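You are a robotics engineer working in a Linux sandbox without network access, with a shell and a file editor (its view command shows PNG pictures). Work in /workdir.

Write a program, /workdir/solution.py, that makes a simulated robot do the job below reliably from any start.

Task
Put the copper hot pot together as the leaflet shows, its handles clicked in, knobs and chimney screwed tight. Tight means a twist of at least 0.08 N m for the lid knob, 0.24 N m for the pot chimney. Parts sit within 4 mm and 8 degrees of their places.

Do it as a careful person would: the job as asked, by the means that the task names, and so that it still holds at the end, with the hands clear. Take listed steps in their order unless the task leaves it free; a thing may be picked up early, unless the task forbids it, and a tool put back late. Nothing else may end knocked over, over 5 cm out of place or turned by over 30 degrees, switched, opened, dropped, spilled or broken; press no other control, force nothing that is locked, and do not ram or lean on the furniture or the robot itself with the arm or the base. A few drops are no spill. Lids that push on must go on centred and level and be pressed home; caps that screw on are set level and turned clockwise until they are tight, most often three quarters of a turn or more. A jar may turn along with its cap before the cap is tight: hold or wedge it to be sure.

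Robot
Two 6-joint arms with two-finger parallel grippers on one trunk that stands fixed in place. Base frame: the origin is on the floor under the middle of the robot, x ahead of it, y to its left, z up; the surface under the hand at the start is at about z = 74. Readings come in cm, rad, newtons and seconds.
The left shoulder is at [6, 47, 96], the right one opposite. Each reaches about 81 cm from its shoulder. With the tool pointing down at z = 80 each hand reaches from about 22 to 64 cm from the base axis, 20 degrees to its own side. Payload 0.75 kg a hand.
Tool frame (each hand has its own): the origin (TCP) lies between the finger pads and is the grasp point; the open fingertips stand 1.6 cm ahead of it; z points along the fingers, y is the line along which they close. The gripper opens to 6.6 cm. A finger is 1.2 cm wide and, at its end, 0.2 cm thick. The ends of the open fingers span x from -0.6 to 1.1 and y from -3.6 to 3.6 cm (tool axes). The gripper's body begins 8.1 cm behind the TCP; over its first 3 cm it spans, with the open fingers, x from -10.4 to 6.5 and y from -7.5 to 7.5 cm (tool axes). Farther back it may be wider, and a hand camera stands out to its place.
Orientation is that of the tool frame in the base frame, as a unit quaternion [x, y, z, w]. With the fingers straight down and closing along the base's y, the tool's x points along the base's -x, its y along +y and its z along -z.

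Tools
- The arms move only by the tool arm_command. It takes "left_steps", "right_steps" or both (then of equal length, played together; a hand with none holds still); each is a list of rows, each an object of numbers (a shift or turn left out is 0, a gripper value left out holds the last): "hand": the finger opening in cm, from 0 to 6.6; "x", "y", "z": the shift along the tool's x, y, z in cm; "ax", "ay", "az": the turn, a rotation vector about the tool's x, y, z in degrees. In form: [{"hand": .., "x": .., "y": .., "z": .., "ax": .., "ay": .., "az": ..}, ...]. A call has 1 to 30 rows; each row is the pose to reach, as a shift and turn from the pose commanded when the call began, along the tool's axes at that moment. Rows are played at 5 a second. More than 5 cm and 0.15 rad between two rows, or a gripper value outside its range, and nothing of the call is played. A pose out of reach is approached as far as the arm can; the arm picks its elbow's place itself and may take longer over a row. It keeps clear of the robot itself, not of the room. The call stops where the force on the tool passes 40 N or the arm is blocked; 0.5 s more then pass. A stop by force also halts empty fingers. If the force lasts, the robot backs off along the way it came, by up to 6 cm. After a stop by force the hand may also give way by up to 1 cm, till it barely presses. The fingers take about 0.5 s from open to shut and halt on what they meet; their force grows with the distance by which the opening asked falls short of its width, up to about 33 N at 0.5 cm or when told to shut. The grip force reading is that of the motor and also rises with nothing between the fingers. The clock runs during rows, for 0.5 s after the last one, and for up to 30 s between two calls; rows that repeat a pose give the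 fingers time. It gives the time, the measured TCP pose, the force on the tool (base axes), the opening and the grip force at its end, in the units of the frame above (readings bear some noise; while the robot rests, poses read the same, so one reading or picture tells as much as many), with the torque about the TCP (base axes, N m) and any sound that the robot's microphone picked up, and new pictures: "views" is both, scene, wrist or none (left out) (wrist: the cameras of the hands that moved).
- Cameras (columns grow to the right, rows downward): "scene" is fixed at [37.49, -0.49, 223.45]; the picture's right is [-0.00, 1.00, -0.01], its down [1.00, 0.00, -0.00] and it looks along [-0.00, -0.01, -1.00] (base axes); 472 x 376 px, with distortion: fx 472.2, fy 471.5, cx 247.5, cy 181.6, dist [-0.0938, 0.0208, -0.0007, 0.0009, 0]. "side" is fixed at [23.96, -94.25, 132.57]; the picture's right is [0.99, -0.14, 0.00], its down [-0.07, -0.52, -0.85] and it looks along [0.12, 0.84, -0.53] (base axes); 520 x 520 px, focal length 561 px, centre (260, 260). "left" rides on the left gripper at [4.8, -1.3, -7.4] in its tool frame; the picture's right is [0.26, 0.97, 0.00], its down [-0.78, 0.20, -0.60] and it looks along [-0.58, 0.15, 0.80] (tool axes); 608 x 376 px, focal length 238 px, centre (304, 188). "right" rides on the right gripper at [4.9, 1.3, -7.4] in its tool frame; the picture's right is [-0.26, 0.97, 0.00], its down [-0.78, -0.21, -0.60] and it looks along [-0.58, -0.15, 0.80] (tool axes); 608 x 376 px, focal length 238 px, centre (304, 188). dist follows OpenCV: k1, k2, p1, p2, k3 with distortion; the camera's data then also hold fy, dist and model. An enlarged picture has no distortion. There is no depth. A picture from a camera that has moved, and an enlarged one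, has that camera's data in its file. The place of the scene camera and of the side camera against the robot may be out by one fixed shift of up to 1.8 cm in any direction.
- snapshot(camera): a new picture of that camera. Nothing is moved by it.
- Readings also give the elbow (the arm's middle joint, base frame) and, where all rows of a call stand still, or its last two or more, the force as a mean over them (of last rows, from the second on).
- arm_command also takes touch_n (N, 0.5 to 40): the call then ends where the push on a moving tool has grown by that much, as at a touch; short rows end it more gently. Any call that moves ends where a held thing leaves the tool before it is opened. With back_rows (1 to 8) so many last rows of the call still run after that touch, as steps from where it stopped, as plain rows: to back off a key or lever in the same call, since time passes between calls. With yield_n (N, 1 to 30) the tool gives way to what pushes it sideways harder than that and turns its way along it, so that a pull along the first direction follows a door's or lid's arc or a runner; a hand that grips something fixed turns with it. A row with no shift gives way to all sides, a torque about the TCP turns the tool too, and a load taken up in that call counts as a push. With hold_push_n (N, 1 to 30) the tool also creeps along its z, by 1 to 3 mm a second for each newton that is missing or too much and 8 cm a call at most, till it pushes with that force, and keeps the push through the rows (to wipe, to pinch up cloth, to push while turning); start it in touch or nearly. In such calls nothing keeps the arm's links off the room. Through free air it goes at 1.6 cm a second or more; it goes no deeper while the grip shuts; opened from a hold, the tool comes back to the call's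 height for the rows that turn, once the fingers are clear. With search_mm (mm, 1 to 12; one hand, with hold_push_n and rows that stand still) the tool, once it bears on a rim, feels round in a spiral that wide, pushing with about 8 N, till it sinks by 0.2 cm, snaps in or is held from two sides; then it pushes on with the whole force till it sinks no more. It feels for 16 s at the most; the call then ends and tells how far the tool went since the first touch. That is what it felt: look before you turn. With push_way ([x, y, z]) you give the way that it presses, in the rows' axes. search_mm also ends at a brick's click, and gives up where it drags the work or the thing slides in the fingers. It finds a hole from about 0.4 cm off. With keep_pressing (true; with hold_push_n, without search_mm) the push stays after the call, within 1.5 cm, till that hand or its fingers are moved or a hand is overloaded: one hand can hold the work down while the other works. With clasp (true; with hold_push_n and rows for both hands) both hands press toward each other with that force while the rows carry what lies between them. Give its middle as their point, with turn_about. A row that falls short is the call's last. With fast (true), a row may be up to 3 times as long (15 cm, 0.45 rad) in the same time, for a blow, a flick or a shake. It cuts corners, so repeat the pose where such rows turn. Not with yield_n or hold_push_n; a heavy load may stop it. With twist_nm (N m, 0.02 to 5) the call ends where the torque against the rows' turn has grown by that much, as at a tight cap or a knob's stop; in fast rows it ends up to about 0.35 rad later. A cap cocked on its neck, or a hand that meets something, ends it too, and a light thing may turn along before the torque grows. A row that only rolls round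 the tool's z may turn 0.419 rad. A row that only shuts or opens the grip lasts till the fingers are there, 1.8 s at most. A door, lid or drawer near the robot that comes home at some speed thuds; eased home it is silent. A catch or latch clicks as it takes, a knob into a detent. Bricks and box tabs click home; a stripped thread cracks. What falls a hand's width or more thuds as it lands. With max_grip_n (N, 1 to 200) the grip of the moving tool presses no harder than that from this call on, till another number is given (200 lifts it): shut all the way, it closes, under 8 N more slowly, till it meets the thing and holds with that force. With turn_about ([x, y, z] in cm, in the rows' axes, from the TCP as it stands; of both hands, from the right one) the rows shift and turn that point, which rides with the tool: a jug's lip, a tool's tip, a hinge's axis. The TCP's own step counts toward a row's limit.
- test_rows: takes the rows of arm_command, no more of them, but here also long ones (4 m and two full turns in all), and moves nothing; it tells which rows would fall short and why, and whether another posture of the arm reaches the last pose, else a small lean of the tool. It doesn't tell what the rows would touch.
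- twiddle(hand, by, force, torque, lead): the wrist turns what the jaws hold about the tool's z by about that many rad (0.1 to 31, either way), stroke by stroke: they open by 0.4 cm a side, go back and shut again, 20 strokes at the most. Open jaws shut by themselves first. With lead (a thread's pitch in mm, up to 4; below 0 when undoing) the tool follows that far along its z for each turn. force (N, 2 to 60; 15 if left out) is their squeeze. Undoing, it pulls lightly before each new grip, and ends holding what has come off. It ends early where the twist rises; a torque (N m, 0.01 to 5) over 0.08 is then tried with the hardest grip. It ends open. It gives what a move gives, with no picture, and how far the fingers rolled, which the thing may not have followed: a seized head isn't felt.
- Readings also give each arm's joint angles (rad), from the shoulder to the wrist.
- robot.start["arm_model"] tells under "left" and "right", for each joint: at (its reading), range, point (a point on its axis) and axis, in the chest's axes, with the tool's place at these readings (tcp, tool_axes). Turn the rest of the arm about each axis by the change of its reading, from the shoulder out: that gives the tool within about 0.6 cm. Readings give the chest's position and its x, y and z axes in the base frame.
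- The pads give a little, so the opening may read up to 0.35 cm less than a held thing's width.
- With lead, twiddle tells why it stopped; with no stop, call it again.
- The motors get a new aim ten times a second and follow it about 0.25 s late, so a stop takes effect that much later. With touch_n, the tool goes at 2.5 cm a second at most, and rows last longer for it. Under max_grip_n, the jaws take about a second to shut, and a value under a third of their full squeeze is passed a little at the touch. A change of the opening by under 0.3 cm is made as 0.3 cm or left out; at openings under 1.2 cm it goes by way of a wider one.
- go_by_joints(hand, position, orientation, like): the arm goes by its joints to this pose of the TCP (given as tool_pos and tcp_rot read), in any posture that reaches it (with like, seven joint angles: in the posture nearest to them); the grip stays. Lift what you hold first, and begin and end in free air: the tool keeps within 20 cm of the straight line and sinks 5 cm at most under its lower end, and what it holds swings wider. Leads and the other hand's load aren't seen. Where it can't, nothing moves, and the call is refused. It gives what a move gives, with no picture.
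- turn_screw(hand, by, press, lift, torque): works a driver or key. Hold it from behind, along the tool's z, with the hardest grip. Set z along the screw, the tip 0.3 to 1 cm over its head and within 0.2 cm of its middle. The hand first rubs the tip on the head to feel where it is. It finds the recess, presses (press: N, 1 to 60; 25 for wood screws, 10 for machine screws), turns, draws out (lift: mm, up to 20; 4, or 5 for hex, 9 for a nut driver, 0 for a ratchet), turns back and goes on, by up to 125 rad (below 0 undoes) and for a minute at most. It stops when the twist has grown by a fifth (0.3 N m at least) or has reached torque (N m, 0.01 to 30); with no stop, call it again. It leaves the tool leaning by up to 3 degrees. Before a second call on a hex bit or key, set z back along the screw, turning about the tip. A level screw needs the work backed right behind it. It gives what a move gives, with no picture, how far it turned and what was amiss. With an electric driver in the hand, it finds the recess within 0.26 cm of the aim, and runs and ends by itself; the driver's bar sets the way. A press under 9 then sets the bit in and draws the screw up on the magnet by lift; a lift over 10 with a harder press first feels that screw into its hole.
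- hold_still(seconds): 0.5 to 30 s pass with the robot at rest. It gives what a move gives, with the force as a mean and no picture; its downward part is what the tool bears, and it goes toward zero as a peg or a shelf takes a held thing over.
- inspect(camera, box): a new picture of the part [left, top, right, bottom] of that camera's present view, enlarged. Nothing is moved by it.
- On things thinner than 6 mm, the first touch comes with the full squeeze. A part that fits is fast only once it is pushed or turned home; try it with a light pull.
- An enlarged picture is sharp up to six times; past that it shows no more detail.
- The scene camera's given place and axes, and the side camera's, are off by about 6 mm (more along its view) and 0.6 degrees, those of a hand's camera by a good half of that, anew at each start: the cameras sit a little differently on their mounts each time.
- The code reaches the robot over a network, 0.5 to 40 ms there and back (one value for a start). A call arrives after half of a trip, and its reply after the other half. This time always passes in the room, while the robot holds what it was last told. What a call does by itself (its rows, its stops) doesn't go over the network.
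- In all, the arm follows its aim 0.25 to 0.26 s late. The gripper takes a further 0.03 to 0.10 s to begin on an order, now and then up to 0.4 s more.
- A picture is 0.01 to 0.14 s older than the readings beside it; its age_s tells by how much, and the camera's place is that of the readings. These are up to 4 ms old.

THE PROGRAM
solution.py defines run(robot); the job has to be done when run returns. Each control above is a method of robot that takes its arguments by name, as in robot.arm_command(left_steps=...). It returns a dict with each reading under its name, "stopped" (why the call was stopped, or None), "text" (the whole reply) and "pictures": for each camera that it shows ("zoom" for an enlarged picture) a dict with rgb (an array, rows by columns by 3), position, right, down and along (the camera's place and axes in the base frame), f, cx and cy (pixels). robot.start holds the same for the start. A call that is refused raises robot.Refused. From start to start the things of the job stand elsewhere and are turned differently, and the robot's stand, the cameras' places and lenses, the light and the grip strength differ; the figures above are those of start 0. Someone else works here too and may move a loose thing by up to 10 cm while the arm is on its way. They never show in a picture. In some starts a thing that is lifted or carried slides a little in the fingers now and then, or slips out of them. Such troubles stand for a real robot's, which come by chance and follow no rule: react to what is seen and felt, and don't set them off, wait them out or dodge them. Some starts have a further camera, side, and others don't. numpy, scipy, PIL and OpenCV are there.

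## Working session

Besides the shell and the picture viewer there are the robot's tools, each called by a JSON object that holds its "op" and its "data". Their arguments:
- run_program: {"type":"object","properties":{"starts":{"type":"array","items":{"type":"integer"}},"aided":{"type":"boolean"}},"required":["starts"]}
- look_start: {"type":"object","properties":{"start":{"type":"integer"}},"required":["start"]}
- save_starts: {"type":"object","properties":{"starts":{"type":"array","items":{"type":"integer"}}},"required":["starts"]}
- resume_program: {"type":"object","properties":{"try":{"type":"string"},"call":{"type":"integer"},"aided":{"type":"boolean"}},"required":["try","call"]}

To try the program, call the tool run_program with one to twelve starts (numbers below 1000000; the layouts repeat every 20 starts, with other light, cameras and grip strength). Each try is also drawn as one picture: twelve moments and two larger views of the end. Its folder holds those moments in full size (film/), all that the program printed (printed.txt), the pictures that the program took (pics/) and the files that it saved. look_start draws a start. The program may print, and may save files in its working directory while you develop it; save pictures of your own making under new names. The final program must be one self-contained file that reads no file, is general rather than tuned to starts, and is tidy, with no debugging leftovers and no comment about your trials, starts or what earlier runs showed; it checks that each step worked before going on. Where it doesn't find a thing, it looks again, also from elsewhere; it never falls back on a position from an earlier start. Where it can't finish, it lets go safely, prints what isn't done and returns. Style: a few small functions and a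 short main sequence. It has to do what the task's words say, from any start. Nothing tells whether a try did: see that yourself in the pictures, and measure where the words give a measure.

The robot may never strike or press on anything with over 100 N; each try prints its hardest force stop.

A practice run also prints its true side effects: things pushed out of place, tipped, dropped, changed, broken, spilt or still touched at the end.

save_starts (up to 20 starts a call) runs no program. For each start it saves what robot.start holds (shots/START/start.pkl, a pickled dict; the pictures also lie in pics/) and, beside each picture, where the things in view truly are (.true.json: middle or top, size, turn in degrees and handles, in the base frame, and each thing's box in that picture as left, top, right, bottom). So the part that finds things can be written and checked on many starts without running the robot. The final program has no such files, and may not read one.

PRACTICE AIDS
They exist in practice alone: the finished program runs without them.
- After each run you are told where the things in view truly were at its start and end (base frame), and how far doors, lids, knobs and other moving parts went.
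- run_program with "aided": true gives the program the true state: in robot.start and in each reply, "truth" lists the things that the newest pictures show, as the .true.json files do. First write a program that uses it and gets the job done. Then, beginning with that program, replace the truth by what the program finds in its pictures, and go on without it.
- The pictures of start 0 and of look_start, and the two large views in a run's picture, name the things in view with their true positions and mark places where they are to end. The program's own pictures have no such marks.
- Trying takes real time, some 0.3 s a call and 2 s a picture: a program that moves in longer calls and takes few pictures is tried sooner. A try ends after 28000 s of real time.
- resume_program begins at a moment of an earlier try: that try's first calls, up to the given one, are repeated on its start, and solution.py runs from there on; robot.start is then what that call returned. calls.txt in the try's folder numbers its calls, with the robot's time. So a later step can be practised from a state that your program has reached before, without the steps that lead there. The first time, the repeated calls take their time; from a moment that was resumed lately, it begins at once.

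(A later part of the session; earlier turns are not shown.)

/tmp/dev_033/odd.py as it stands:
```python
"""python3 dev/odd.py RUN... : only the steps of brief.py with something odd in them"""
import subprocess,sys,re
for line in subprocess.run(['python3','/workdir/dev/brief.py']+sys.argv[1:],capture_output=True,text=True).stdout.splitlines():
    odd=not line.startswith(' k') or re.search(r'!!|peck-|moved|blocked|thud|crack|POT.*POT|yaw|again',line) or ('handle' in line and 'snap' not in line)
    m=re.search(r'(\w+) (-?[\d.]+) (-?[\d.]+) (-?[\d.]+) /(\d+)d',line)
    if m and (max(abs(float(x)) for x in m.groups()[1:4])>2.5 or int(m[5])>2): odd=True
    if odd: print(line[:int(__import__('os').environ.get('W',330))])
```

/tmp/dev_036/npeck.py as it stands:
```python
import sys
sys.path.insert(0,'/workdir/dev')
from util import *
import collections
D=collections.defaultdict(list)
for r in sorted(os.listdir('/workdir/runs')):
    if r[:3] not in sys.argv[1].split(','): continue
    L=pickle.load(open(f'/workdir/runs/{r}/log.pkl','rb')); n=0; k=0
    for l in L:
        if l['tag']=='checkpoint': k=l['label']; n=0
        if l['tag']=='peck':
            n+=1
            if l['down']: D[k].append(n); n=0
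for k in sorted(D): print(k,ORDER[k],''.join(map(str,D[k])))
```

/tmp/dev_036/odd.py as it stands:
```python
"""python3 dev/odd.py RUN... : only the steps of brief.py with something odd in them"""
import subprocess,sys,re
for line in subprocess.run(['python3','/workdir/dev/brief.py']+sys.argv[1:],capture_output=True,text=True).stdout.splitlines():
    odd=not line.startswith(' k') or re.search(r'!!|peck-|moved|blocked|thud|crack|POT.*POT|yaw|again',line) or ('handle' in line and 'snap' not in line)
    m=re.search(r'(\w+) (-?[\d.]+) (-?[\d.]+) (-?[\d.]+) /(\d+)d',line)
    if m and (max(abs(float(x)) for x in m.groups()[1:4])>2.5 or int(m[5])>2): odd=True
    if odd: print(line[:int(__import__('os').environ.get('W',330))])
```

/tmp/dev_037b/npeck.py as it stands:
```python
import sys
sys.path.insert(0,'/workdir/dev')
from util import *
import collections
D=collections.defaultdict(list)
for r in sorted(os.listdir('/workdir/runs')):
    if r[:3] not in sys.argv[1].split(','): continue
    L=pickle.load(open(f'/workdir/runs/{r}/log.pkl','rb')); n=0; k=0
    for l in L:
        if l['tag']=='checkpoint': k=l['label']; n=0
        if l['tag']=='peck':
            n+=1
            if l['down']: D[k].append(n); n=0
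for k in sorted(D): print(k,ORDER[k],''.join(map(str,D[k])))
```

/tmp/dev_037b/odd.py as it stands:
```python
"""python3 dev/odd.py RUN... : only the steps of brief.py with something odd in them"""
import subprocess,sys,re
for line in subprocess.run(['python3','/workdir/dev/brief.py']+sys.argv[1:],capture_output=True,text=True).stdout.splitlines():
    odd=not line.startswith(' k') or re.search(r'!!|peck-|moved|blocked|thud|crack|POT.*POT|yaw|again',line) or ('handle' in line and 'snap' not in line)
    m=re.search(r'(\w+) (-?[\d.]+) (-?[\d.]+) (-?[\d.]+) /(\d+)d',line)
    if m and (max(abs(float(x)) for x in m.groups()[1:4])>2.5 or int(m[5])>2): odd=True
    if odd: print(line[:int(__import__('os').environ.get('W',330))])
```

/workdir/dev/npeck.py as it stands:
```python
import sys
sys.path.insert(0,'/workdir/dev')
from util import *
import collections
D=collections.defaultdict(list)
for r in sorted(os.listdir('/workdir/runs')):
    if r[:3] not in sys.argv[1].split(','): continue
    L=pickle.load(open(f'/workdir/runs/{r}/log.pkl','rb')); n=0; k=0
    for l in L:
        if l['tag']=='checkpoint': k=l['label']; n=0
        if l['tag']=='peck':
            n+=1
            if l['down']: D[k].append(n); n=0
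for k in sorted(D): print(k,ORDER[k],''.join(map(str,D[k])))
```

{"op": "run_program", "data": {"starts": [220,221,225,226,227,228,229,234,237,239,224,233], "aided": true}}

```text
start 220: the program ran to its end; ended at 1433 s after 1130 calls; force stops 0; side effects: none; picture: runs/038_start220/film.png
truly, at the start (base frame, cm): copper hot pot middle [44.5, -8.0, 81.2], turned -90.0 degrees; ash pan middle [27.5, 16.5, 76.0], turned 180.0 degrees; fire grate middle [34.2, -31.0, 78.5], turned -93.0 degrees; charcoal stick middle [33.7, -40.0, 78.1], turned -93.0 degrees; broth divider middle [31.1, -52.0, 76.9], turned -93.0 degrees; broth divider middle [35.1, -52.2, 76.9], turned -93.0 degrees; broth divider middle [39.1, -52.4, 76.9], turned -93.0 degrees; broth divider middle [43.1, -52.6, 76.9], turned -93.0 degrees; half lid middle [37.5, 17.5, 75.9], turned -90.0 degrees; half lid middle [50.3, 17.5, 75.9], turned -90.0 degrees; draught pipe middle [55.6, -33.1, 76.9], turned -93.0 degrees; damper cap middle [52.1, -42.9, 76.1], turned -93.0 degrees; loop handle middle [42.0, 34.5, 77.3], turned -90.0 degrees; loop handle middle [51.0, 34.5, 77.3], turned -90.0 degrees; lid knob middle [27.0, 34.5, 75.7], turned -90.0 degrees; lid knob middle [33.0, 34.5, 75.7], turned -90.0 degrees
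truly, at the end (base frame, cm): copper hot pot middle [31.1, -8.5, 81.2], turned -153.0 degrees; ash pan middle [29.1, -4.6, 76.2], turned -153.0 degrees; fire grate middle [31.0, -8.4, 86.6], turned -83.0 degrees; charcoal stick middle [31.0, -8.4, 86.7], turned -79.0 degrees; broth divider middle [29.1, -14.5, 82.5], turned -108.0 degrees; broth divider middle [37.1, -10.5, 82.5], turned -18.0 degrees; broth divider middle [25.0, -6.5, 82.5], turned 162.0 degrees; broth divider middle [33.1, -2.5, 82.5], turned 72.0 degrees; half lid middle [28.7, -4.0, 87.0], turned -153.0 degrees; half lid middle [33.4, -13.1, 87.0], turned 27.0 degrees; draught pipe middle [31.1, -8.5, 96.3], turned -96.0 degrees; damper cap middle [31.0, -8.5, 99.8], turned -97.0 degrees; loop handle middle [20.9, -13.6, 86.5], turned 27.0 degrees; loop handle middle [41.3, -3.4, 86.5], turned -153.0 degrees; lid knob middle [34.0, -14.3, 88.5], turned 88.0 degrees; lid knob middle [28.1, -2.8, 88.5], turned -86.0 degrees
trouble: the grate is not where it should be
the hot pot is put together

start 221: the program ran to its end; ended at 1384 s after 1097 calls; force stops 0; side effects: none; picture: runs/038_start221/film.png
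truly, at the start (base frame, cm): copper hot pot middle [49.5, -8.0, 81.2], turned -90.0 degrees; ash pan middle [32.9, 17.7, 76.0], turned 178.0 degrees; fire grate middle [39.9, -28.4, 78.5], turned -105.0 degrees; charcoal stick middle [37.6, -37.1, 78.1], turned -105.0 degrees; broth divider middle [32.5, -48.3, 76.9], turned -105.0 degrees; broth divider middle [36.4, -49.3, 76.9], turned -105.0 degrees; broth divider middle [40.3, -50.4, 76.9], turned -105.0 degrees; broth divider middle [44.1, -51.4, 76.9], turned -105.0 degrees; half lid middle [42.9, 18.2, 75.9], turned -92.0 degrees; half lid middle [55.7, 17.7, 75.9], turned -92.0 degrees; draught pipe middle [60.4, -34.9, 76.9], turned -105.0 degrees; damper cap middle [54.9, -43.8, 76.1], turned -105.0 degrees; loop handle middle [48.2, 35.0, 77.3], turned -92.0 degrees; loop handle middle [57.2, 34.6, 77.3], turned -92.0 degrees; lid knob middle [33.2, 35.7, 75.7], turned -92.0 degrees; lid knob middle [39.2, 35.4, 75.7], turned -92.0 degrees
truly, at the end (base frame, cm): copper hot pot middle [34.5, -6.6, 81.2], turned -152.0 degrees; ash pan middle [32.4, -2.7, 76.2], turned -152.0 degrees; fire grate middle [34.4, -6.6, 86.6], turned -77.0 degrees; charcoal stick middle [34.5, -6.6, 86.7], turned -77.0 degrees; broth divider middle [32.7, -12.6, 82.5], turned -107.0 degrees; broth divider middle [40.6, -8.4, 82.5], turned -17.0 degrees; broth divider middle [28.4, -4.8, 82.5], turned 163.0 degrees; broth divider middle [36.3, -0.5, 82.5], turned 73.0 degrees; half lid middle [32.1, -2.1, 87.0], turned -152.0 degrees; half lid middle [36.9, -11.1, 87.0], turned 27.0 degrees; draught pipe middle [34.4, -6.6, 96.3], turned -108.0 degrees; damper cap middle [34.4, -6.7, 99.8], turned -109.0 degrees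; loop handle middle [24.4, -11.9, 86.5], turned 28.0 degrees; loop handle middle [44.6, -1.2, 86.5], turned -152.0 degrees; lid knob middle [37.5, -12.3, 88.5], turned 85.0 degrees; lid knob middle [31.4, -0.9, 88.5], turned -89.0 degrees
the hot pot is put together

start 225: the program ran to its end; ended at 1640 s after 1313 calls; force stops 0; side effects: none; picture: runs/038_start225/film.png
truly, at the start (base frame, cm): copper hot pot middle [46.4, 1.9, 81.2], turned -90.0 degrees; ash pan middle [27.5, 26.5, 76.0], turned 180.0 degrees; fire grate middle [29.8, -21.0, 78.5], turned -82.0 degrees; charcoal stick middle [31.0, -29.9, 78.1], turned -82.0 degrees; broth divider middle [30.6, -42.2, 76.9], turned -82.0 degrees; broth divider middle [34.6, -41.7, 76.9], turned -82.0 degrees; broth divider middle [38.5, -41.1, 76.9], turned -82.0 degrees; broth divider middle [42.5, -40.6, 76.9], turned -82.0 degrees; half lid middle [37.5, 27.5, 75.9], turned -90.0 degrees; half lid middle [50.3, 27.5, 75.9], turned -90.0 degrees; draught pipe middle [51.2, -19.2, 76.9], turned -82.0 degrees; damper cap middle [49.6, -29.5, 76.1], turned -82.0 degrees; loop handle middle [42.0, 44.5, 77.3], turned -90.0 degrees; loop handle middle [51.0, 44.5, 77.3], turned -90.0 degrees; lid knob middle [27.0, 44.5, 75.7], turned -90.0 degrees; lid knob middle [33.0, 44.5, 75.7], turned -90.0 degrees
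truly, at the end (base frame, cm): copper hot pot middle [31.0, -1.1, 81.2], turned 27.0 degrees; ash pan middle [33.0, -5.0, 76.2], turned 27.0 degrees; fire grate middle [31.1, -1.0, 86.6], turned 117.0 degrees; charcoal stick middle [31.0, -1.0, 86.7], turned 117.0 degrees; broth divider middle [32.8, 4.9, 82.5], turned 72.0 degrees; broth divider middle [37.0, -3.0, 82.5], turned -18.0 degrees; broth divider middle [29.1, -7.1, 82.5], turned -108.0 degrees; half lid middle [33.3, -5.5, 87.0], turned 27.0 degrees; half lid middle [28.6, 3.4, 87.0], turned -153.0 degrees; draught pipe middle [30.9, -1.1, 96.3], turned -85.0 degrees; damper cap middle [31.0, -1.1, 99.8], turned -85.0 degrees; loop handle middle [41.1, 4.1, 86.5], turned -153.0 degrees; loop handle middle [20.8, -6.3, 86.5], turned 27.0 degrees; lid knob middle [33.9, -6.7, 88.5], turned 88.0 degrees; lid knob middle [28.0, 4.6, 88.5], turned -91.0 degrees; pot chimney middle [31.0, -1.1, 91.1], turned 116.0 degrees
trouble: the pan is not where it should be
trouble: the right arm stopped: stopped in row 6 (right hand): the held thing left the tool; the commanded pose is now the measured one
the hot pot is put together

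start 226: the program ran to its end; ended at 1355 s after 1062 calls; force stops 0; side effects: none; picture: runs/038_start226/film.png
truly, at the start (base frame, cm): copper hot pot middle [44.5, -3.0, 81.2], turned -90.0 degrees; ash pan middle [29.5, 22.4, 76.0], turned 179.0 degrees; fire grate middle [33.6, -23.1, 78.5], turned -92.0 degrees; charcoal stick middle [33.3, -32.1, 78.1], turned -92.0 degrees; broth divider middle [31.0, -44.2, 76.9], turned -92.0 degrees; broth divider middle [35.0, -44.3, 76.9], turned -92.0 degrees; broth divider middle [39.0, -44.4, 76.9], turned -92.0 degrees; broth divider middle [43.0, -44.5, 76.9], turned -92.0 degrees; half lid middle [39.5, 23.2, 75.9], turned -91.0 degrees; half lid middle [52.3, 23.0, 75.9], turned -91.0 degrees; draught pipe middle [55.1, -24.7, 76.9], turned -92.0 degrees; damper cap middle [51.8, -34.6, 76.1], turned -92.0 degrees; loop handle middle [44.4, 40.1, 77.3], turned -91.0 degrees; loop handle middle [53.4, 39.9, 77.3], turned -91.0 degrees; lid knob middle [29.4, 40.4, 75.7], turned -91.0 degrees; lid knob middle [35.4, 40.3, 75.7], turned -91.0 degrees
truly, at the end (base frame, cm): copper hot pot middle [30.9, -3.8, 81.2], turned 28.0 degrees; ash pan middle [33.0, -7.6, 76.2], turned 28.0 degrees; fire grate middle [30.9, -3.7, 86.6], turned 103.0 degrees; charcoal stick middle [30.9, -3.8, 86.7], turned 117.0 degrees; broth divider middle [32.8, 2.3, 82.5], turned 73.0 degrees; broth divider middle [24.9, -1.9, 82.5], turned 163.0 degrees; broth divider middle [36.9, -5.6, 82.5], turned -17.0 degrees; broth divider middle [29.0, -9.8, 82.5], turned -107.0 degrees; half lid middle [33.3, -8.3, 87.0], turned 28.0 degrees; half lid middle [28.6, 0.9, 87.0], turned -153.0 degrees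; draught pipe middle [31.0, -3.7, 96.3], turned -95.0 degrees; damper cap middle [31.0, -3.7, 99.8], turned -93.0 degrees; loop handle middle [41.0, 1.6, 86.5], turned -152.0 degrees; loop handle middle [20.8, -9.1, 86.5], turned 28.0 degrees; lid knob middle [33.9, -9.5, 88.5], turned 85.0 degrees; lid knob middle [28.0, 2.1, 88.5], turned -107.0 degrees
trouble: the pot is not where it should be
the hot pot is put together

start 227: the program ran to its end; ended at 1390 s after 1092 calls; force stops 0; side effects: none; picture: runs/038_start227/film.png
truly, at the start (base frame, cm): copper hot pot middle [45.7, 0.0, 81.2], turned -180.0 degrees; ash pan middle [32.5, 26.5, 76.0], turned 180.0 degrees; fire grate middle [38.2, -19.5, 78.5], turned -92.0 degrees; charcoal stick middle [37.9, -28.5, 78.1], turned -92.0 degrees; broth divider middle [35.5, -40.5, 76.9], turned -92.0 degrees; broth divider middle [39.5, -40.7, 76.9], turned -92.0 degrees; broth divider middle [43.5, -40.8, 76.9], turned -92.0 degrees; broth divider middle [47.5, -40.9, 76.9], turned -92.0 degrees; half lid middle [42.5, 27.5, 75.9], turned -90.0 degrees; half lid middle [55.3, 27.5, 75.9], turned -90.0 degrees; draught pipe middle [59.7, -21.1, 76.9], turned -92.0 degrees; damper cap middle [56.3, -31.0, 76.1], turned -92.0 degrees; loop handle middle [47.0, 44.5, 77.3], turned -90.0 degrees; loop handle middle [56.0, 44.5, 77.3], turned -90.0 degrees; lid knob middle [32.0, 44.5, 75.7], turned -90.0 degrees; lid knob middle [38.0, 44.5, 75.7], turned -90.0 degrees
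truly, at the end (base frame, cm): copper hot pot middle [34.1, -0.5, 81.2], turned -151.0 degrees; ash pan middle [32.0, 3.4, 76.2], turned -151.0 degrees; fire grate middle [34.1, -0.6, 86.6], turned -76.0 degrees; charcoal stick middle [34.1, -0.7, 86.7], turned -90.0 degrees; broth divider middle [32.4, -6.5, 82.5], turned -106.0 degrees; broth divider middle [40.2, -2.2, 82.5], turned -16.0 degrees; broth divider middle [28.1, 1.3, 82.5], turned 164.0 degrees; broth divider middle [35.9, 5.6, 82.5], turned 74.0 degrees; half lid middle [31.6, 3.9, 87.0], turned -151.0 degrees; half lid middle [36.6, -4.9, 87.0], turned 29.0 degrees; draught pipe middle [34.1, -0.5, 96.3], turned -92.0 degrees; damper cap middle [34.0, -0.5, 99.8], turned -91.0 degrees; loop handle middle [24.1, -6.0, 86.5], turned 29.0 degrees; loop handle middle [44.1, 5.0, 86.5], turned -151.0 degrees; lid knob middle [37.3, -6.0, 88.5], turned 91.0 degrees; lid knob middle [30.9, 5.1, 88.5], turned -91.0 degrees
the hot pot is put together

start 228: the program ran to its end; ended at 1396 s after 1092 calls; force stops 0; side effects: none; picture: runs/038_start228/film.png
truly, at the start (base frame, cm): copper hot pot middle [40.1, 2.1, 81.2], turned -5.0 degrees; ash pan middle [32.7, 26.7, 76.0], turned 179.0 degrees; fire grate middle [34.5, -21.0, 78.5], turned -88.0 degrees; charcoal stick middle [34.8, -30.0, 78.1], turned -88.0 degrees; broth divider middle [33.2, -42.1, 76.9], turned -88.0 degrees; broth divider middle [37.2, -42.0, 76.9], turned -88.0 degrees; broth divider middle [41.2, -41.9, 76.9], turned -88.0 degrees; broth divider middle [45.2, -41.7, 76.9], turned -88.0 degrees; half lid middle [42.7, 27.6, 75.9], turned -91.0 degrees; half lid middle [55.5, 27.4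, 75.9], turned -91.0 degrees; draught pipe middle [56.0, -21.3, 76.9], turned -88.0 degrees; damper cap middle [53.4, -31.4, 76.1], turned -88.0 degrees; loop handle middle [47.5, 44.5, 77.3], turned -91.0 degrees; loop handle middle [56.5, 44.4, 77.3], turned -91.0 degrees; lid knob middle [32.5, 44.7, 75.7], turned -91.0 degrees; lid knob middle [38.5, 44.6, 75.7], turned -91.0 degrees
truly, at the end (base frame, cm): copper hot pot middle [33.1, -1.6, 81.2], turned 29.0 degrees; ash pan middle [35.3, -5.4, 76.2], turned 29.0 degrees; fire grate middle [33.1, -1.6, 86.6], turned 103.0 degrees; charcoal stick middle [33.1, -1.7, 86.7], turned 88.0 degrees; broth divider middle [34.8, 4.5, 82.5], turned 74.0 degrees; broth divider middle [39.2, -3.3, 82.5], turned -16.0 degrees; broth divider middle [31.4, -7.6, 82.5], turned -106.0 degrees; half lid middle [35.5, -6.1, 87.0], turned 29.0 degrees; half lid middle [30.6, 2.8, 87.0], turned -151.0 degrees; draught pipe middle [33.1, -1.5, 96.3], turned -88.0 degrees; damper cap middle [33.2, -1.5, 99.8], turned -87.0 degrees; loop handle middle [43.1, 4.0, 86.5], turned -151.0 degrees; loop handle middle [23.2, -7.1, 86.5], turned 29.0 degrees; lid knob middle [36.1, -7.2, 88.5], turned 93.0 degrees; lid knob middle [30.0, 4.0, 88.5], turned -92.0 degrees; pot chimney middle [33.1, -1.6, 91.1], turned 83.0 degrees
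the hot pot is put together

start 229: the program ran to its end; ended at 1330 s after 1026 calls; force stops 0; side effects: none; picture: runs/038_start229/film.png
truly, at the start (base frame, cm): copper hot pot middle [44.5, 2.0, 81.2], turned -90.0 degrees; ash pan middle [27.5, 26.5, 76.0], turned -180.0 degrees; fire grate middle [31.6, -18.1, 78.5], turned -98.0 degrees; charcoal stick middle [30.3, -27.0, 78.1], turned -98.0 degrees; broth divider middle [26.6, -38.7, 76.9], turned -98.0 degrees; broth divider middle [30.6, -39.3, 76.9], turned -98.0 degrees; broth divider middle [34.5, -39.8, 76.9], turned -98.0 degrees; broth divider middle [38.5, -40.4, 76.9], turned -98.0 degrees; half lid middle [37.4, 27.5, 75.9], turned -90.0 degrees; half lid middle [50.2, 27.5, 75.9], turned -90.0 degrees; draught pipe middle [52.7, -22.1, 76.9], turned -98.0 degrees; damper cap middle [48.3, -31.6, 76.1], turned -98.0 degrees; loop handle middle [42.0, 44.5, 77.3], turned -90.0 degrees; loop handle middle [51.0, 44.5, 77.3], turned -90.0 degrees; lid knob middle [27.0, 44.5, 75.7], turned -90.0 degrees; lid knob middle [33.0, 44.5, 75.7], turned -90.0 degrees
truly, at the end (base frame, cm): copper hot pot middle [30.9, 1.3, 81.2], turned -152.0 degrees; ash pan middle [28.8, 5.2, 76.2], turned -152.0 degrees; fire grate middle [31.0, 1.3, 86.6], turned -77.0 degrees; charcoal stick middle [31.0, 1.2, 86.7], turned -151.0 degrees; broth divider middle [29.0, -4.9, 82.5], turned -107.0 degrees; broth divider middle [37.1, -0.5, 82.5], turned -17.0 degrees; broth divider middle [24.7, 3.1, 82.5], turned 163.0 degrees; broth divider middle [32.8, 7.5, 82.5], turned 73.0 degrees; half lid middle [33.4, -3.1, 87.0], turned 29.0 degrees; half lid middle [28.5,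 5.9, 87.0], turned -153.0 degrees; draught pipe middle [31.0, 1.3, 96.3], turned -100.0 degrees; damper cap middle [31.0, 1.4, 99.8], turned -99.0 degrees; loop handle middle [41.0, 6.7, 86.5], turned -152.0 degrees; loop handle middle [20.9, -4.1, 86.5], turned -152.0 degrees; lid knob middle [34.1, -4.3, 88.5], turned 149.0 degrees; lid knob middle [27.9, 7.1, 88.5], turned -93.0 degrees
trouble: the pot is not where it should be
the hot pot is put together

start 234: the program ran to its end; ended at 1412 s after 1084 calls; force stops 0; side effects: none; picture: runs/038_start234/film.png
truly, at the start (base frame, cm): copper hot pot middle [46.2, 2.0, 81.2], turned -174.0 degrees; ash pan middle [32.5, 26.5, 76.0], turned 180.0 degrees; fire grate middle [38.5, -19.3, 78.5], turned -85.0 degrees; charcoal stick middle [39.3, -28.2, 78.1], turned -85.0 degrees; broth divider middle [38.3, -40.5, 76.9], turned -85.0 degrees; broth divider middle [42.3, -40.1, 76.9], turned -85.0 degrees; broth divider middle [46.3, -39.8, 76.9], turned -85.0 degrees; broth divider middle [50.3, -39.5, 76.9], turned -85.0 degrees; half lid middle [42.5, 27.5, 75.9], turned -90.0 degrees; half lid middle [55.3, 27.5, 75.9], turned -90.0 degrees; draught pipe middle [60.0, -18.5, 76.9], turned -85.0 degrees; damper cap middle [57.9, -28.7, 76.1], turned -85.0 degrees; loop handle middle [47.0, 44.5, 77.3], turned -90.0 degrees; loop handle middle [56.0, 44.5, 77.3], turned -90.0 degrees; lid knob middle [32.0, 44.5, 75.7], turned -90.0 degrees; lid knob middle [38.0, 44.5, 75.7], turned -90.0 degrees
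truly, at the end (base frame, cm): copper hot pot middle [34.9, -0.3, 81.2], turned 31.0 degrees; ash pan middle [37.2, -4.1, 76.2], turned 31.0 degrees; fire grate middle [34.9, -0.2, 86.6], turned 107.0 degrees; charcoal stick middle [34.8, -0.2, 86.7], turned 91.0 degrees; broth divider middle [36.5, 5.8, 82.5], turned 76.0 degrees; broth divider middle [28.8, 1.3, 82.5], turned 166.0 degrees; broth divider middle [41.0, -1.9, 82.5], turned -14.0 degrees; broth divider middle [33.4, -6.4, 82.5], turned -104.0 degrees; half lid middle [32.4, 4.2, 87.0], turned -150.0 degrees; half lid middle [37.5, -4.7, 87.0], turned 30.0 degrees; draught pipe middle [34.9, -0.3, 96.3], turned -86.0 degrees; damper cap middle [35.0, -0.3, 99.8], turned -84.0 degrees; loop handle middle [25.1, -6.1, 86.5], turned 31.0 degrees; loop handle middle [44.7, 5.5, 86.5], turned -149.0 degrees; lid knob middle [38.1, -5.9, 88.5], turned 90.0 degrees; lid knob middle [31.8, 5.3, 88.5], turned -90.0 degrees
the hot pot is put together

start 237: the program ran to its end; ended at 1315 s after 1045 calls; force stops 0; side effects: none; picture: runs/038_start237/film.png
truly, at the start (base frame, cm): copper hot pot middle [49.5, -3.0, 81.2], turned -90.0 degrees; ash pan middle [32.0, 22.7, 76.0], turned 179.0 degrees; fire grate middle [35.5, -25.6, 78.5], turned -92.0 degrees; charcoal stick middle [35.3, -34.6, 78.1], turned -92.0 degrees; broth divider middle [32.9, -46.6, 76.9], turned -92.0 degrees; broth divider middle [36.9, -46.7, 76.9], turned -92.0 degrees; broth divider middle [40.9, -46.9, 76.9], turned -92.0 degrees; broth divider middle [44.9, -47.0, 76.9], turned -92.0 degrees; half lid middle [42.0, 23.6, 75.9], turned -91.0 degrees; half lid middle [54.8, 23.3, 75.9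], turned -91.0 degrees; draught pipe middle [57.0, -27.2, 76.9], turned -92.0 degrees; damper cap middle [53.7, -37.1, 76.1], turned -92.0 degrees; loop handle middle [46.9, 40.5, 77.3], turned -91.0 degrees; loop handle middle [55.9, 40.3, 77.3], turned -91.0 degrees; lid knob middle [31.8, 40.8, 75.7], turned -91.0 degrees; lid knob middle [37.8, 40.6, 75.7], turned -91.0 degrees
truly, at the end (base frame, cm): copper hot pot middle [33.9, -3.8, 81.2], turned 29.0 degrees; ash pan middle [36.0, -7.6, 76.2], turned 29.0 degrees; fire grate middle [33.9, -3.9, 86.6], turned 103.0 degrees; charcoal stick middle [33.8, -3.9, 86.7], turned 101.0 degrees; broth divider middle [35.6, 2.3, 82.5], turned 74.0 degrees; broth divider middle [27.7, -2.0, 82.5], turned 164.0 degrees; broth divider middle [40.1, -5.6, 82.5], turned -16.0 degrees; broth divider middle [32.1, -9.9, 82.5], turned -106.0 degrees; half lid middle [36.3, -8.2, 87.0], turned 28.0 degrees; half lid middle [31.3, 0.7, 87.0], turned -151.0 degrees; draught pipe middle [33.8, -3.7, 96.3], turned -99.0 degrees; damper cap middle [33.8, -3.7, 99.8], turned -93.0 degrees; loop handle middle [43.9, 1.6, 86.5], turned -151.0 degrees; loop handle middle [23.8, -9.2, 86.5], turned 29.0 degrees; lid knob middle [36.9, -9.4, 88.5], turned 96.0 degrees; lid knob middle [30.7, 1.9, 88.5], turned -82.0 degrees
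the hot pot is put together

start 239: the program ran to its end; ended at 1590 s after 1247 calls; force stops 0; side effects: none; picture: runs/038_start239/film.png
truly, at the start (base frame, cm): copper hot pot middle [44.4, 1.4, 81.2], turned -3.0 degrees; ash pan middle [31.5, 26.0, 76.0], turned -178.0 degrees; fire grate middle [33.5, -20.1, 78.5], turned -91.0 degrees; charcoal stick middle [33.4, -29.1, 78.1], turned -91.0 degrees; broth divider middle [31.2, -41.1, 76.9], turned -91.0 degrees; broth divider middle [35.2, -41.2, 76.9], turned -91.0 degrees; broth divider middle [39.2, -41.3, 76.9], turned -91.0 degrees; broth divider middle [43.2, -41.3, 76.9], turned -91.0 degrees; half lid middle [41.4, 27.3, 75.9], turned -88.0 degrees; half lid middle [54.2, 27.8, 75.9], turned -88.0 degrees; draught pipe middle [55.0, -21.4, 76.9], turned -91.0 degrees; damper cap middle [51.9, -31.4, 76.1], turned -91.0 degrees; loop handle middle [45.4, 44.5, 77.3], turned -88.0 degrees; loop handle middle [54.4, 44.8, 77.3], turned -88.0 degrees; lid knob middle [30.3, 43.9, 75.7], turned -88.0 degrees; lid knob middle [36.3, 44.2, 75.7], turned -88.0 degrees
truly, at the end (base frame, cm): copper hot pot middle [33.9, -0.1, 81.2], turned 29.0 degrees; ash pan middle [36.0, -4.0, 76.2], turned 29.0 degrees; fire grate middle [33.9, 0.0, 86.6], turned 104.0 degrees; charcoal stick middle [33.8, 0.0, 86.7], turned 89.0 degrees; broth divider middle [35.6, 5.9, 82.5], turned 74.0 degrees; broth divider middle [27.8, 1.6, 82.5], turned 164.0 degrees; broth divider middle [39.9, -1.8, 82.5], turned -16.0 degrees; broth divider middle [32.1, -6.2, 82.5], turned -106.0 degrees; half lid middle [36.3, -4.6, 87.0], turned 28.0 degrees; half lid middle [31.4, 4.3,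 87.0], turned -152.0 degrees; draught pipe middle [33.9, -0.1, 96.3], turned -92.0 degrees; damper cap middle [34.0, -0.1, 99.8], turned -92.0 degrees; loop handle middle [43.8, 5.3, 86.5], turned -151.0 degrees; loop handle middle [23.9, -5.6, 86.5], turned 29.0 degrees; lid knob middle [36.9, -5.8, 88.5], turned 96.0 degrees; lid knob middle [30.7, 5.5, 88.5], turned -85.0 degrees
trouble: the pot is not where it should be
the hot pot is put together

start 224: the program ran to its end; ended at 1509 s after 1201 calls; force stops 0; side effects: none; picture: runs/038_start224/film.png
truly, at the start (base frame, cm): copper hot pot middle [44.5, -3.0, 81.2], turned -90.0 degrees; ash pan middle [27.1, 22.7, 76.0], turned -13.0 degrees; fire grate middle [34.3, -26.3, 78.5], turned -94.0 degrees; charcoal stick middle [33.7, -35.3, 78.1], turned -94.0 degrees; broth divider middle [30.9, -47.2, 76.9], turned -94.0 degrees; broth divider middle [34.8, -47.5, 76.9], turned -94.0 degrees; broth divider middle [38.8, -47.8, 76.9], turned -94.0 degrees; broth divider middle [42.8, -48.0, 76.9], turned -94.0 degrees; half lid middle [37.1, 23.5, 75.9], turned -92.0 degrees; half lid middle [49.9, 23.0, 75.9], turned -92.0 degrees; draught pipe middle [55.6, -28.7, 76.9], turned -94.0 degrees; damper cap middle [52.0, -38.5, 76.1], turned -94.0 degrees; loop handle middle [42.4, 40.3, 77.3], turned -92.0 degrees; loop handle middle [51.4, 40.0, 77.3], turned -92.0 degrees; lid knob middle [27.4, 41.0, 75.7], turned -92.0 degrees; lid knob middle [33.4, 40.7, 75.7], turned -92.0 degrees
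truly, at the end (base frame, cm): copper hot pot middle [31.4, -4.0, 81.2], turned 26.0 degrees; ash pan middle [33.3, -7.9, 76.2], turned 26.0 degrees; fire grate middle [31.5, -4.0, 86.6], turned 101.0 degrees; charcoal stick middle [31.4, -4.0, 86.7], turned 119.0 degrees; broth divider middle [33.4, 2.0, 82.5], turned 71.0 degrees; broth divider middle [25.4, -1.9, 82.5], turned 161.0 degrees; broth divider middle [37.4, -6.0, 82.5], turned -19.0 degrees; broth divider middle [29.4, -9.9, 82.5], turned -109.0 degrees; half lid middle [33.6, -8.5, 87.0], turned 25.0 degrees; half lid middle [29.2, 0.6, 87.0], turned -154.0 degrees; draught pipe middle [31.4, -3.9, 96.3], turned -109.0 degrees; damper cap middle [31.5, -3.9, 99.8], turned -94.0 degrees; loop handle middle [41.6, 1.0, 86.5], turned -154.0 degrees; loop handle middle [21.1, -8.9, 86.5], turned 26.0 degrees; lid knob middle [34.2, -9.7, 88.5], turned 87.0 degrees; lid knob middle [28.6, 1.8, 88.5], turned -93.0 degrees
trouble: the lid is not where it should be
trouble: the right arm stopped: stopped in row 5 (right hand): the held thing left the tool; the commanded pose is now the measured one
the hot pot is put together

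start 233: the program ran to its end; ended at 1343 s after 1067 calls; force stops 0; side effects: none; picture: runs/038_start233/film.png
truly, at the start (base frame, cm): copper hot pot middle [47.6, 2.0, 81.2], turned 3.0 degrees; ash pan middle [28.3, 26.7, 76.0], turned 179.0 degrees; fire grate middle [29.9, -19.4, 78.5], turned -90.0 degrees; charcoal stick middle [29.9, -28.4, 78.1], turned -90.0 degrees; broth divider middle [28.0, -40.5, 76.9], turned -90.0 degrees; broth divider middle [32.0, -40.5, 76.9], turned -90.0 degrees; broth divider middle [36.0, -40.5, 76.9], turned -90.0 degrees; broth divider middle [40.0, -40.5, 76.9], turned -90.0 degrees; half lid middle [38.3, 27.5, 75.9], turned -91.0 degrees; half lid middle [51.1, 27.3, 75.9], turned -91.0 degrees; draught pipe middle [51.4, -20.4, 76.9], turned -90.0 degrees; damper cap middle [48.4, -30.4, 76.1], turned -90.0 degrees; loop handle middle [43.2, 44.4, 77.3], turned -91.0 degrees; loop handle middle [52.2, 44.3, 77.3], turned -91.0 degrees; lid knob middle [28.2, 44.7, 75.7], turned -91.0 degrees; lid knob middle [34.2, 44.6, 75.7], turned -91.0 degrees
truly, at the end (base frame, cm): copper hot pot middle [31.4, -1.1, 81.2], turned -153.0 degrees; ash pan middle [29.4, 2.8, 76.2], turned -153.0 degrees; fire grate middle [31.5, -1.0, 86.6], turned -64.0 degrees; charcoal stick middle [31.5, -0.9, 86.7], turned -94.0 degrees; broth divider middle [29.4, -7.1, 82.5], turned -108.0 degrees; broth divider middle [37.5, -3.0, 82.5], turned -18.0 degrees; broth divider middle [25.4, 0.9, 82.5], turned 162.0 degrees; broth divider middle [33.4, 5.0, 82.5], turned 72.0 degrees; half lid middle [33.6, -5.5, 87.0], turned 27.0 degrees; half lid middle [29.1, 3.5, 87.0], turned -154.0 degrees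; draught pipe middle [31.4, -1.1, 96.3], turned -89.0 degrees; damper cap middle [31.5, -1.0, 99.8], turned -91.0 degrees; loop handle middle [21.2, -6.2, 86.5], turned 27.0 degrees; loop handle middle [41.5, 4.1, 86.5], turned 27.0 degrees; lid knob middle [34.2, -6.7, 88.5], turned 56.0 degrees; lid knob middle [28.5, 4.7, 88.5], turned -96.0 degrees
the hot pot is put together
```

```bash
cd /workdir && python3 dev/npeck.py 038; for s in 220 225 224 239; do echo == $s; python3 dev/odd.py 038_start$s | cut -c1-420; done
```

```text
1 grate 111911112311
2 charcoal 131111111111
3 divider 212111111111
4 divider 424112211125
5 divider 111311111111
6 divider 414111111112
7 handle 111612111311
8 handle 111111111111
9 lid 111111111111
10 lid 111111111211
11 knob 111111111111
12 knob 111111111211
13 chimney 111111111111
14 pipe 111111111111
15 cap 111111111111
== 220
038_start220 
 k1@83 t141 !!89 the grate is not where it should be!! again pot 0.56 by 0.0 0.1 again grate 0.43 by -2.0 -2.1 peck+(0.19) grate -0.3 0.9 0.0 /0d 
 k3@151 t244 moved@166 divider -0.3 -0.4 -0.6 -5.4 3.8 -0.4 peck-(0.36) peck+(0.24) divider -0.3 -0.1 -0.0 /0d 
 k4@195 t301 peck-(0.49) peck-(4.54) moved@245 divider -0.4 0.4 0.1 6.0 6.6 0.8 peck-(4.53) peck+(-0.01) divider 0.2 0.5 -0.0 /0d 
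 k6@311 t440 POT peck-(0.61) peck-(0.41) peck-(4.59) peck+(0.08) divider 0.2 0.6 -0.0 /0d 
 k8@470 t644 POT moved@518 handle 0.0 -0.1 -0.3 -0.6 -0.6 2.9 peck+(0.12) snap@545 10.0N0.3 handle 0.2 -0.4 0.1 /0d 
== 225
038_start225 
 k0@17 t51 POT !!47 the pan is not where it should be!! again pot 0.59 by 0.0 0.1 again pan 0.80 by -1.3 -4.9 pan -0.3 -0.5 0.0 /0d 
 k1@96 t157 peck-(5.90) peck-(5.84) peck-(5.87) peck-(5.97) peck-(5.97) peck-(5.94) peck-(5.79) peck-(5.93) peck+(-0.03) grate 0.3 -0.1 0.1 /0d 
 k2@236 t307 moved@249 charcoal -0.0 -0.2 -0.5 -1.0 0.3 0.0 peck+(0.06) charcoal -0.2 -0.9 0.3 /0d 
 k5@346 t450 peck-(0.68) peck-(0.40) peck+(0.32) divider 0.8 -0.4 -0.0 /0d 
 k7@484 t630 peck-(1.17) peck-(1.39) peck-(1.38) peck-(1.16) peck-(1.33) peck+(0.04) snap@596 7.0N0.0 handle 0.1 0.1 -0.0 /0d 
 k13@1096 t1373 !!1110 the right arm stopped: stopped in row 6 (right hand): the held thing l!! again pot 0.52 by -0.2 -0.2 again chimney 0.91 by 0.0 0.0 stance 0.88 0.79 z-0.0 t0 peck+(0.89) S0.08 S0.08 T(0.08 0.12 0.30 0.35) chimney -0.7 0.2 0.1 /0d 
== 224
038_start224 
 k3@159 t243 peck-(0.56) peck+(0.38) divider 0.7 0.3 -0.0 /0d 
 k4@213 t308 peck-(4.17) peck-(3.94) peck-(3.72) peck+(-0.30) divider -0.1 -0.0 -0.0 /0d 
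 k6@332 t448 POT peck-(4.62) moved@411 divider -0.1 0.5 -0.0 8.6 1.5 0.5 peck-(4.26) peck-(4.02) peck+(-0.24) divider 0.0 0.3 -0.0 /0d 
 k7@459 t598 moved@472 handle -0.1 -0.1 -1.2 -3.5 1.0 0.2 peck+(0.15) snap@504 10.0N0.0 handle 0.1 -0.1 0.2 /0d 
 k10@620 t812 !!623 the lid is not where it should be!! again pot 0.49 by -0.1 -0.2 again lid 0.87 by 8.1 1.3 moved@640 lid 0.0 -0.0 -0.7 -1.0 -1.2 0.1 peck+(0.26) lid 0.4 -1.9 0.1 /0d 
 k14@1113 t1384 !!1128 the right arm stopped: stopped in row 5 (right hand): the held thing l!! again pot 0.50 by -0.3 0.1 again pipe 0.55 by 3.9 -4.9 stance 0.70 0.81 z0.4 t11 peck+(0.02) pipe 0.2 0.1 0.1 /0d 
== 239
038_start239 
 k0@17 t53 POT !!45 the pot is not where it should be!! again pot 0.57 by -1.1 6.4 again pan 0.82 by -0.1 0.2 POT blocked pan -0.3 -0.4 0.0 /0d 
 k4@267 t379 peck-(4.23) peck-(3.98) moved@309 divider -0.6 0.5 0.0 6.5 8.3 0.5 moved@320 divider 0.2 0.0 -0.1 3.1 2.6 -1.7 peck-(3.10) peck-(1.26) peck+(0.11) divider -0.1 0.7 0.0 /0d 
 k6@404 t546 POT peck-(4.23) peck+(-0.08) divider -1.1 0.0 -0.0 /0d 
```

```bash
cd /workdir && python3 dev/pecks.py 038_start225 96 236 grate | cut -c1-200 | head -40; cat dev/pecks.py; cat dev/g_plan.py
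```

```text
96 placed 0.00 est [ 3.86 19.02] z0.38 yaw-150.3 tilt [-0.16 -0.04] ag 0.00 | true [ 3.75 19.08] z[0.4 8.6] yaw 91 t0 potT0
123 peck 5.90 est [-0.   -0.03] z14.22 yaw-150.0 tilt [-1.09  3.43] ag 0.59 | true [-0.01 -0.1 ] z[14.  22.8] yaw 91 t5 potT0
134 peck 5.84 est [ 0.01 -0.04] z14.22 yaw-149.9 tilt [-1.45  1.5 ] ag 0.59 | true [-0.01 -0.1 ] z[14.2 22.7] yaw 91 t3 potT0
152 peck 5.87 est [ 0.04 -0.03] z14.24 yaw-150.0 tilt [-1.22  1.99] ag 0.58 | true [0. 0.] z[14.1 22.8] yaw 91 t3 potT0
162 peck 5.97 est [0.02 0.09] z14.34 yaw-149.4 tilt [-1.71  1.74] ag 0.67 | true [0.01 0.1 ] z[14.2 22.8] yaw 91 t3 potT0
175 peck 5.97 est [0.03 0.09] z14.33 yaw-149.5 tilt [-1.58  1.99] ag 0.63 | true [0.01 0.1 ] z[14.2 22.8] yaw 91 t3 potT0
187 peck 5.94 est [0.15 0.03] z14.34 yaw-150.0 tilt [-0.47  1.65] ag 0.64 | true [ 0.1  -0.01] z[14.3 22.8] yaw 91 t2 potT0
199 peck 5.79 est [ 0.01 -0.13] z14.14 yaw-150.3 tilt [-1.47  2.39] ag 0.60 | true [-0.01 -0.1 ] z[14.1 22.8] yaw 90 t4 potT0
213 peck 5.93 est [-0.18  0.13] z14.38 yaw-150.2 tilt [-0.64 -0.12] ag 0.65 | true [-0.17  0.22] z[14.4 22.7] yaw 90 t1 potT0
231 peck -0.03 est [-0.08 -0.1 ] z8.43 yaw-150.0 tilt [ 0.06 -0.35] ag 0.60 | true [-0.11 -0.09] z[ 8.5 16.7] yaw 90 t0 potT0
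236 placed 0.00 est [-0.03 -0.  ] z8.49 yaw-150.0 tilt [0.03 0.02] ag 0.62 | true [-0.11 -0.09] z[ 8.5 16.7] yaw 90 t0 potT0
"""python3 dev/pecks.py RUN a b name : pecks with the truth in the pot's frame"""
import sys
sys.path.insert(0,'/workdir/dev')
from util import *
run,a,b,name=sys.argv[1],int(sys.argv[2]),int(sys.argv[3]),sys.argv[4]; L=pickle.load(open(f'/workdir/runs/{run}/log.pkl','rb')); last=None; ref=None
for l in L:
    if l['name']=='arm_command': last=l
    if l['name'] in('inspect','snapshot'): pic=l
    if l['tag']=='refine': ref=l
    if l['tag'] in('peck','placed') and a<=l['n']<=b:
        s='left' if 'left_steps' in last['args'] else 'right'; p=np.array(last['reply'][s+'_tool_pos']); tr=(pic['reply'].get('truth') or [])+(last['reply'].get('truth') or [])
        pot=[t for t in tr if 'hot pot' in t['name']]; ts=[t for t in tr if name in t['name']]; o=''
        if pot and ts:
            P=at(*pot[0]['centre'][:2],74,pot[0]['yaw']); t=min(ts,key=lambda t:norm(np.array(t['centre'])-p))
            o=f"true {apply(inv(P),t['centre'])[:2]} z{np.array(t['foot_top_z'])-74} yaw {wrap(t['yaw']-pot[0]['yaw']):.0f} t{t['tilt']} potT{pot[0]['tilt']}"
        kind=[v for k,v in NAMES.items() if name in k][0]; P=[T for k,T,c,g in ref['things'] if k=='pot'][0]
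        k,T,c,g=min([x for x in ref['things'] if x[0]==kind],key=lambda x:norm(x[1][:3,3]+x[1][:3,:3]@SHAPES[kind].middle-p))
        E=inv(P)@T
        print(l['n'],l['tag'],'%.2f'%l.get('height',0),'est',apply(E,SHAPES[kind].middle)[:2],'z%.2f'%E[2,3],'yaw%.1f'%yaw_of(E),'tilt',turn_of(inv(at(yaw=yaw_of(E)))@E)[:2],'ag %.2f'%(g or 0),'|',o)


# ---------------------------------------------------------------- choosing grips and ways

# point, width, headings: where a part is gripped, how wide it is there and from which sides it can be taken.
# depth: how far it goes into its seat. seated: how far above that it may seem to be once it has gone in.
# rest: how high it stays till it is pressed or screwed home. ends: half the length that has to be lined up.
# aside: how it keeps off the pot's tube on its way down.
Part = namedtuple("Part", "point width headings depth seated rest ends aside", defaults=(0., 0., 0., (0, 0)))
ROUND = range(0, 360, 15)
PARTS = {"pot": Part((0, 0, 14.1), 6.06, range(15, 360, 30), 1.),
         "pan": Part((0, -7.17, 2.05), 1.6, range(45, 136, 15), 1.),
         "grate": Part((0, 0, 7.2), .96, ROUND, 6.02, .6),
         "charcoal": Part((0, 0, 6.7), 3.55, range(30, 360, 60), 7.6, .6),
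         "divider": Part((0, 0, 4.1), .26, [180], 4.5, .35, ends=2.3, aside=(.3, 0)),
         "handle": Part((0, 0, 3.2), 5.18, [90, 270], 1.36, .6, .25, 2.2),
         "lid": Part((0, -6.41, 2.6), .56, ROUND, .9, .3, .05, 9.5, (0, -.4)),
         "knob": Part((0, 0, 1.85), 2.76, ROUND, 1.4, .8, .3),
         "chimney": Part((0, 0, 5.7), 5.06, ROUND, 1.1, .95, .7),
         "pipe": Part((0, 0, 3.8), 5.06, ROUND, 1.02, .5),
         "cap": Part((0, 0, 2.7), 1.76, ROUND, .75, .4)}
# The least torque (N m) of a tight thread, and the height at which the part is held to turn it.
THREADS = {"knob": (.08, 1.4), "chimney": (.24, 5.7)}
PAD, BACK = at(z=.9), at(z=-4)
PITCHES = (-15, 0, 8, 16, 24, 31, 38, 44)
PLATFORM = lattice([10, 14, 18], span(60, 1.5), [83])


def grips(kind, pitches=PITCHES):
    """The tool's poses in a part's frame."""
    part = PARTS[kind]
    return np.array([hand_pose(np.add(part.point, (0, 0, abs(pitch) / 150)), heading, pitch) @ inv(PAD)
                     for pitch in pitches for heading in part.headings])


def opening(kind):
    return min(6.6, PARTS[kind].width + 1.8)


def obstacles(world, without=()):
    return np.vstack([PLATFORM] + [apply(t.pose, t.shape.cloud) for t in world.things if t not in without])


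def crowding(tool, gap, cloud):
    """A cost for points that come near the fingers, the gripper's body or its camera."""
    x, y, z = apply(inv(tool), cloud[norm(cloud - tool[:3, 3], axis=1) < 19]).T
    up, y = np.clip(1.6 - z, 0, 6.4) / 6.4, abs(y)
    fingers = np.max([-.6 - 1.9 * up - x, x - 1.1 - 1.75 * up, y - gap / 2 - .3 - 2.8 * up, gap / 2 - y, z - 1.6], 0)
    body = np.max([-10.4 - x, x - 6.5, y - 7.5, z + 8.1], 0)
    room = np.min([fingers, body - .4, np.sqrt((x - 4.8) ** 2 + y ** 2 + (z + 8.4) ** 2) - 2.8], initial=9)
    return 6 * max(.8 - room, 0) ** 2 + 30 * max(-room, 0)


def awkwardness(arm, poses):
    """The strain of an array of poses, each different one worked out once."""
    flat_poses = poses.reshape(-1, 4, 4)
    _, first, back = np.unique(np.round(flat_poses * 30).reshape(-1, 16), axis=0, return_index=True, return_inverse=True)
    return arm.strain(flat_poses[first])[back].reshape(poses.shape[:-2])


def choose(world, arm, thing, goals, holds, extra=0.):
    """The cheapest way for an arm to take a thing and bring it to one of the goals: its cost, grip and goal."""
    kind, cloud = thing.kind, obstacles(world, world.family(thing))
    before = at(0, -15, 2) if kind == "pan" else at(z=PARTS[kind].depth + 1.5)
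    picks, places = thing.pose @ holds, goals[:, None] @ holds
    slant = (1 + holds[:, 2, 2]) / .075 + 4 * (kind in THREADS) * (holds[:, 2, 2] > -.995)
    cost = (np.maximum(awkwardness(arm, picks), awkwardness(arm, at(z=3) @ picks)) + slant
            + np.maximum(awkwardness(arm, places), awkwardness(arm, (goals @ before)[:, None] @ holds))
            + .3 * norm((picks - places)[..., :2, 0], axis=-1) + extra)
    best = np.inf, None, None
    for k in np.argsort(cost, axis=None)[:250]:
        g, h = np.unravel_index(k, cost.shape)
        if cost[g, h] >= best[0]:
            break
        total = cost[g, h] + crowding(picks[h], opening(kind), cloud) + crowding(places[g, h], opening(kind) - .8, cloud)
        if total < best[0]:
            best = total, holds[h], goals[g]
    return best


def hand_points(gap):
    """Points on the fingertips and on the underside of the gripper and its camera."""
    return np.vstack([lattice([-.6, 1.1], [-gap / 2, gap / 2], [1.6]), lattice([-2, 2.4], [-gap / 2 - 2, gap / 2 + 2], [-3]),
                      lattice(np.linspace(-10.4, 6.5, 7), np.linspace(-7.5, 7.5, 7), [-8.1]), lattice([3, 7], [-2, 2], [-6])])


def skyline(cloud):
    """A function that gives the greatest height within about 2 cm of places."""
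    cell = lambda places: tuple(np.clip(np.round(places[..., :2] + (0, 100)), 0, 199).astype(int).T)
    top = np.full((200, 200), TRAY)
    np.maximum.at(top, cell(cloud), cloud[:, 2])
    top = cv2.dilate(top, cv2.getStructuringElement(cv2.MORPH_ELLIPSE, (5, 5)))
    return lambda places: top[cell(places)].T


def way_over(world, arm, goal, margin=2.5):
    """Joint angles that take the tool, with what it holds, over everything between it and a pose."""
    load = world.family(arm)[1:]
    points = np.vstack([hand_points(arm.gap)] + [apply(inv(arm.pose) @ t.pose, t.shape.cloud) for t in load])
    end, miss = arm.postures(goal[None])
    if miss[0] > 1:
        raise Mishap(f"a place is out of the {arm.side} arm's reach")
    path = np.vstack([arm.q, arm.line(arm.q, end[0], 30, bool(load))])
    poses = arm.true_chain(path)[0]
    swept = points @ poses[:, :3, :3].transpose(0, 2, 1) + poses[:, None, :3, 3]
    level = poses[:, 2, 3] + np.maximum((skyline(obstacles(world, load))(swept) + margin - swept[..., 2]).max(1), 0)
    level = np.minimum(np.maximum.accumulate(level), np.maximum.accumulate(level[::-1])[::-1])
    poses[:, 2, 3] = (level - .6 * norm(poses[:, None, :2, 3] - poses[:, :2, 3], axis=2)).max(1)
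    return arm.solve(poses, path, rounds=6, damping=.3)[0]
```

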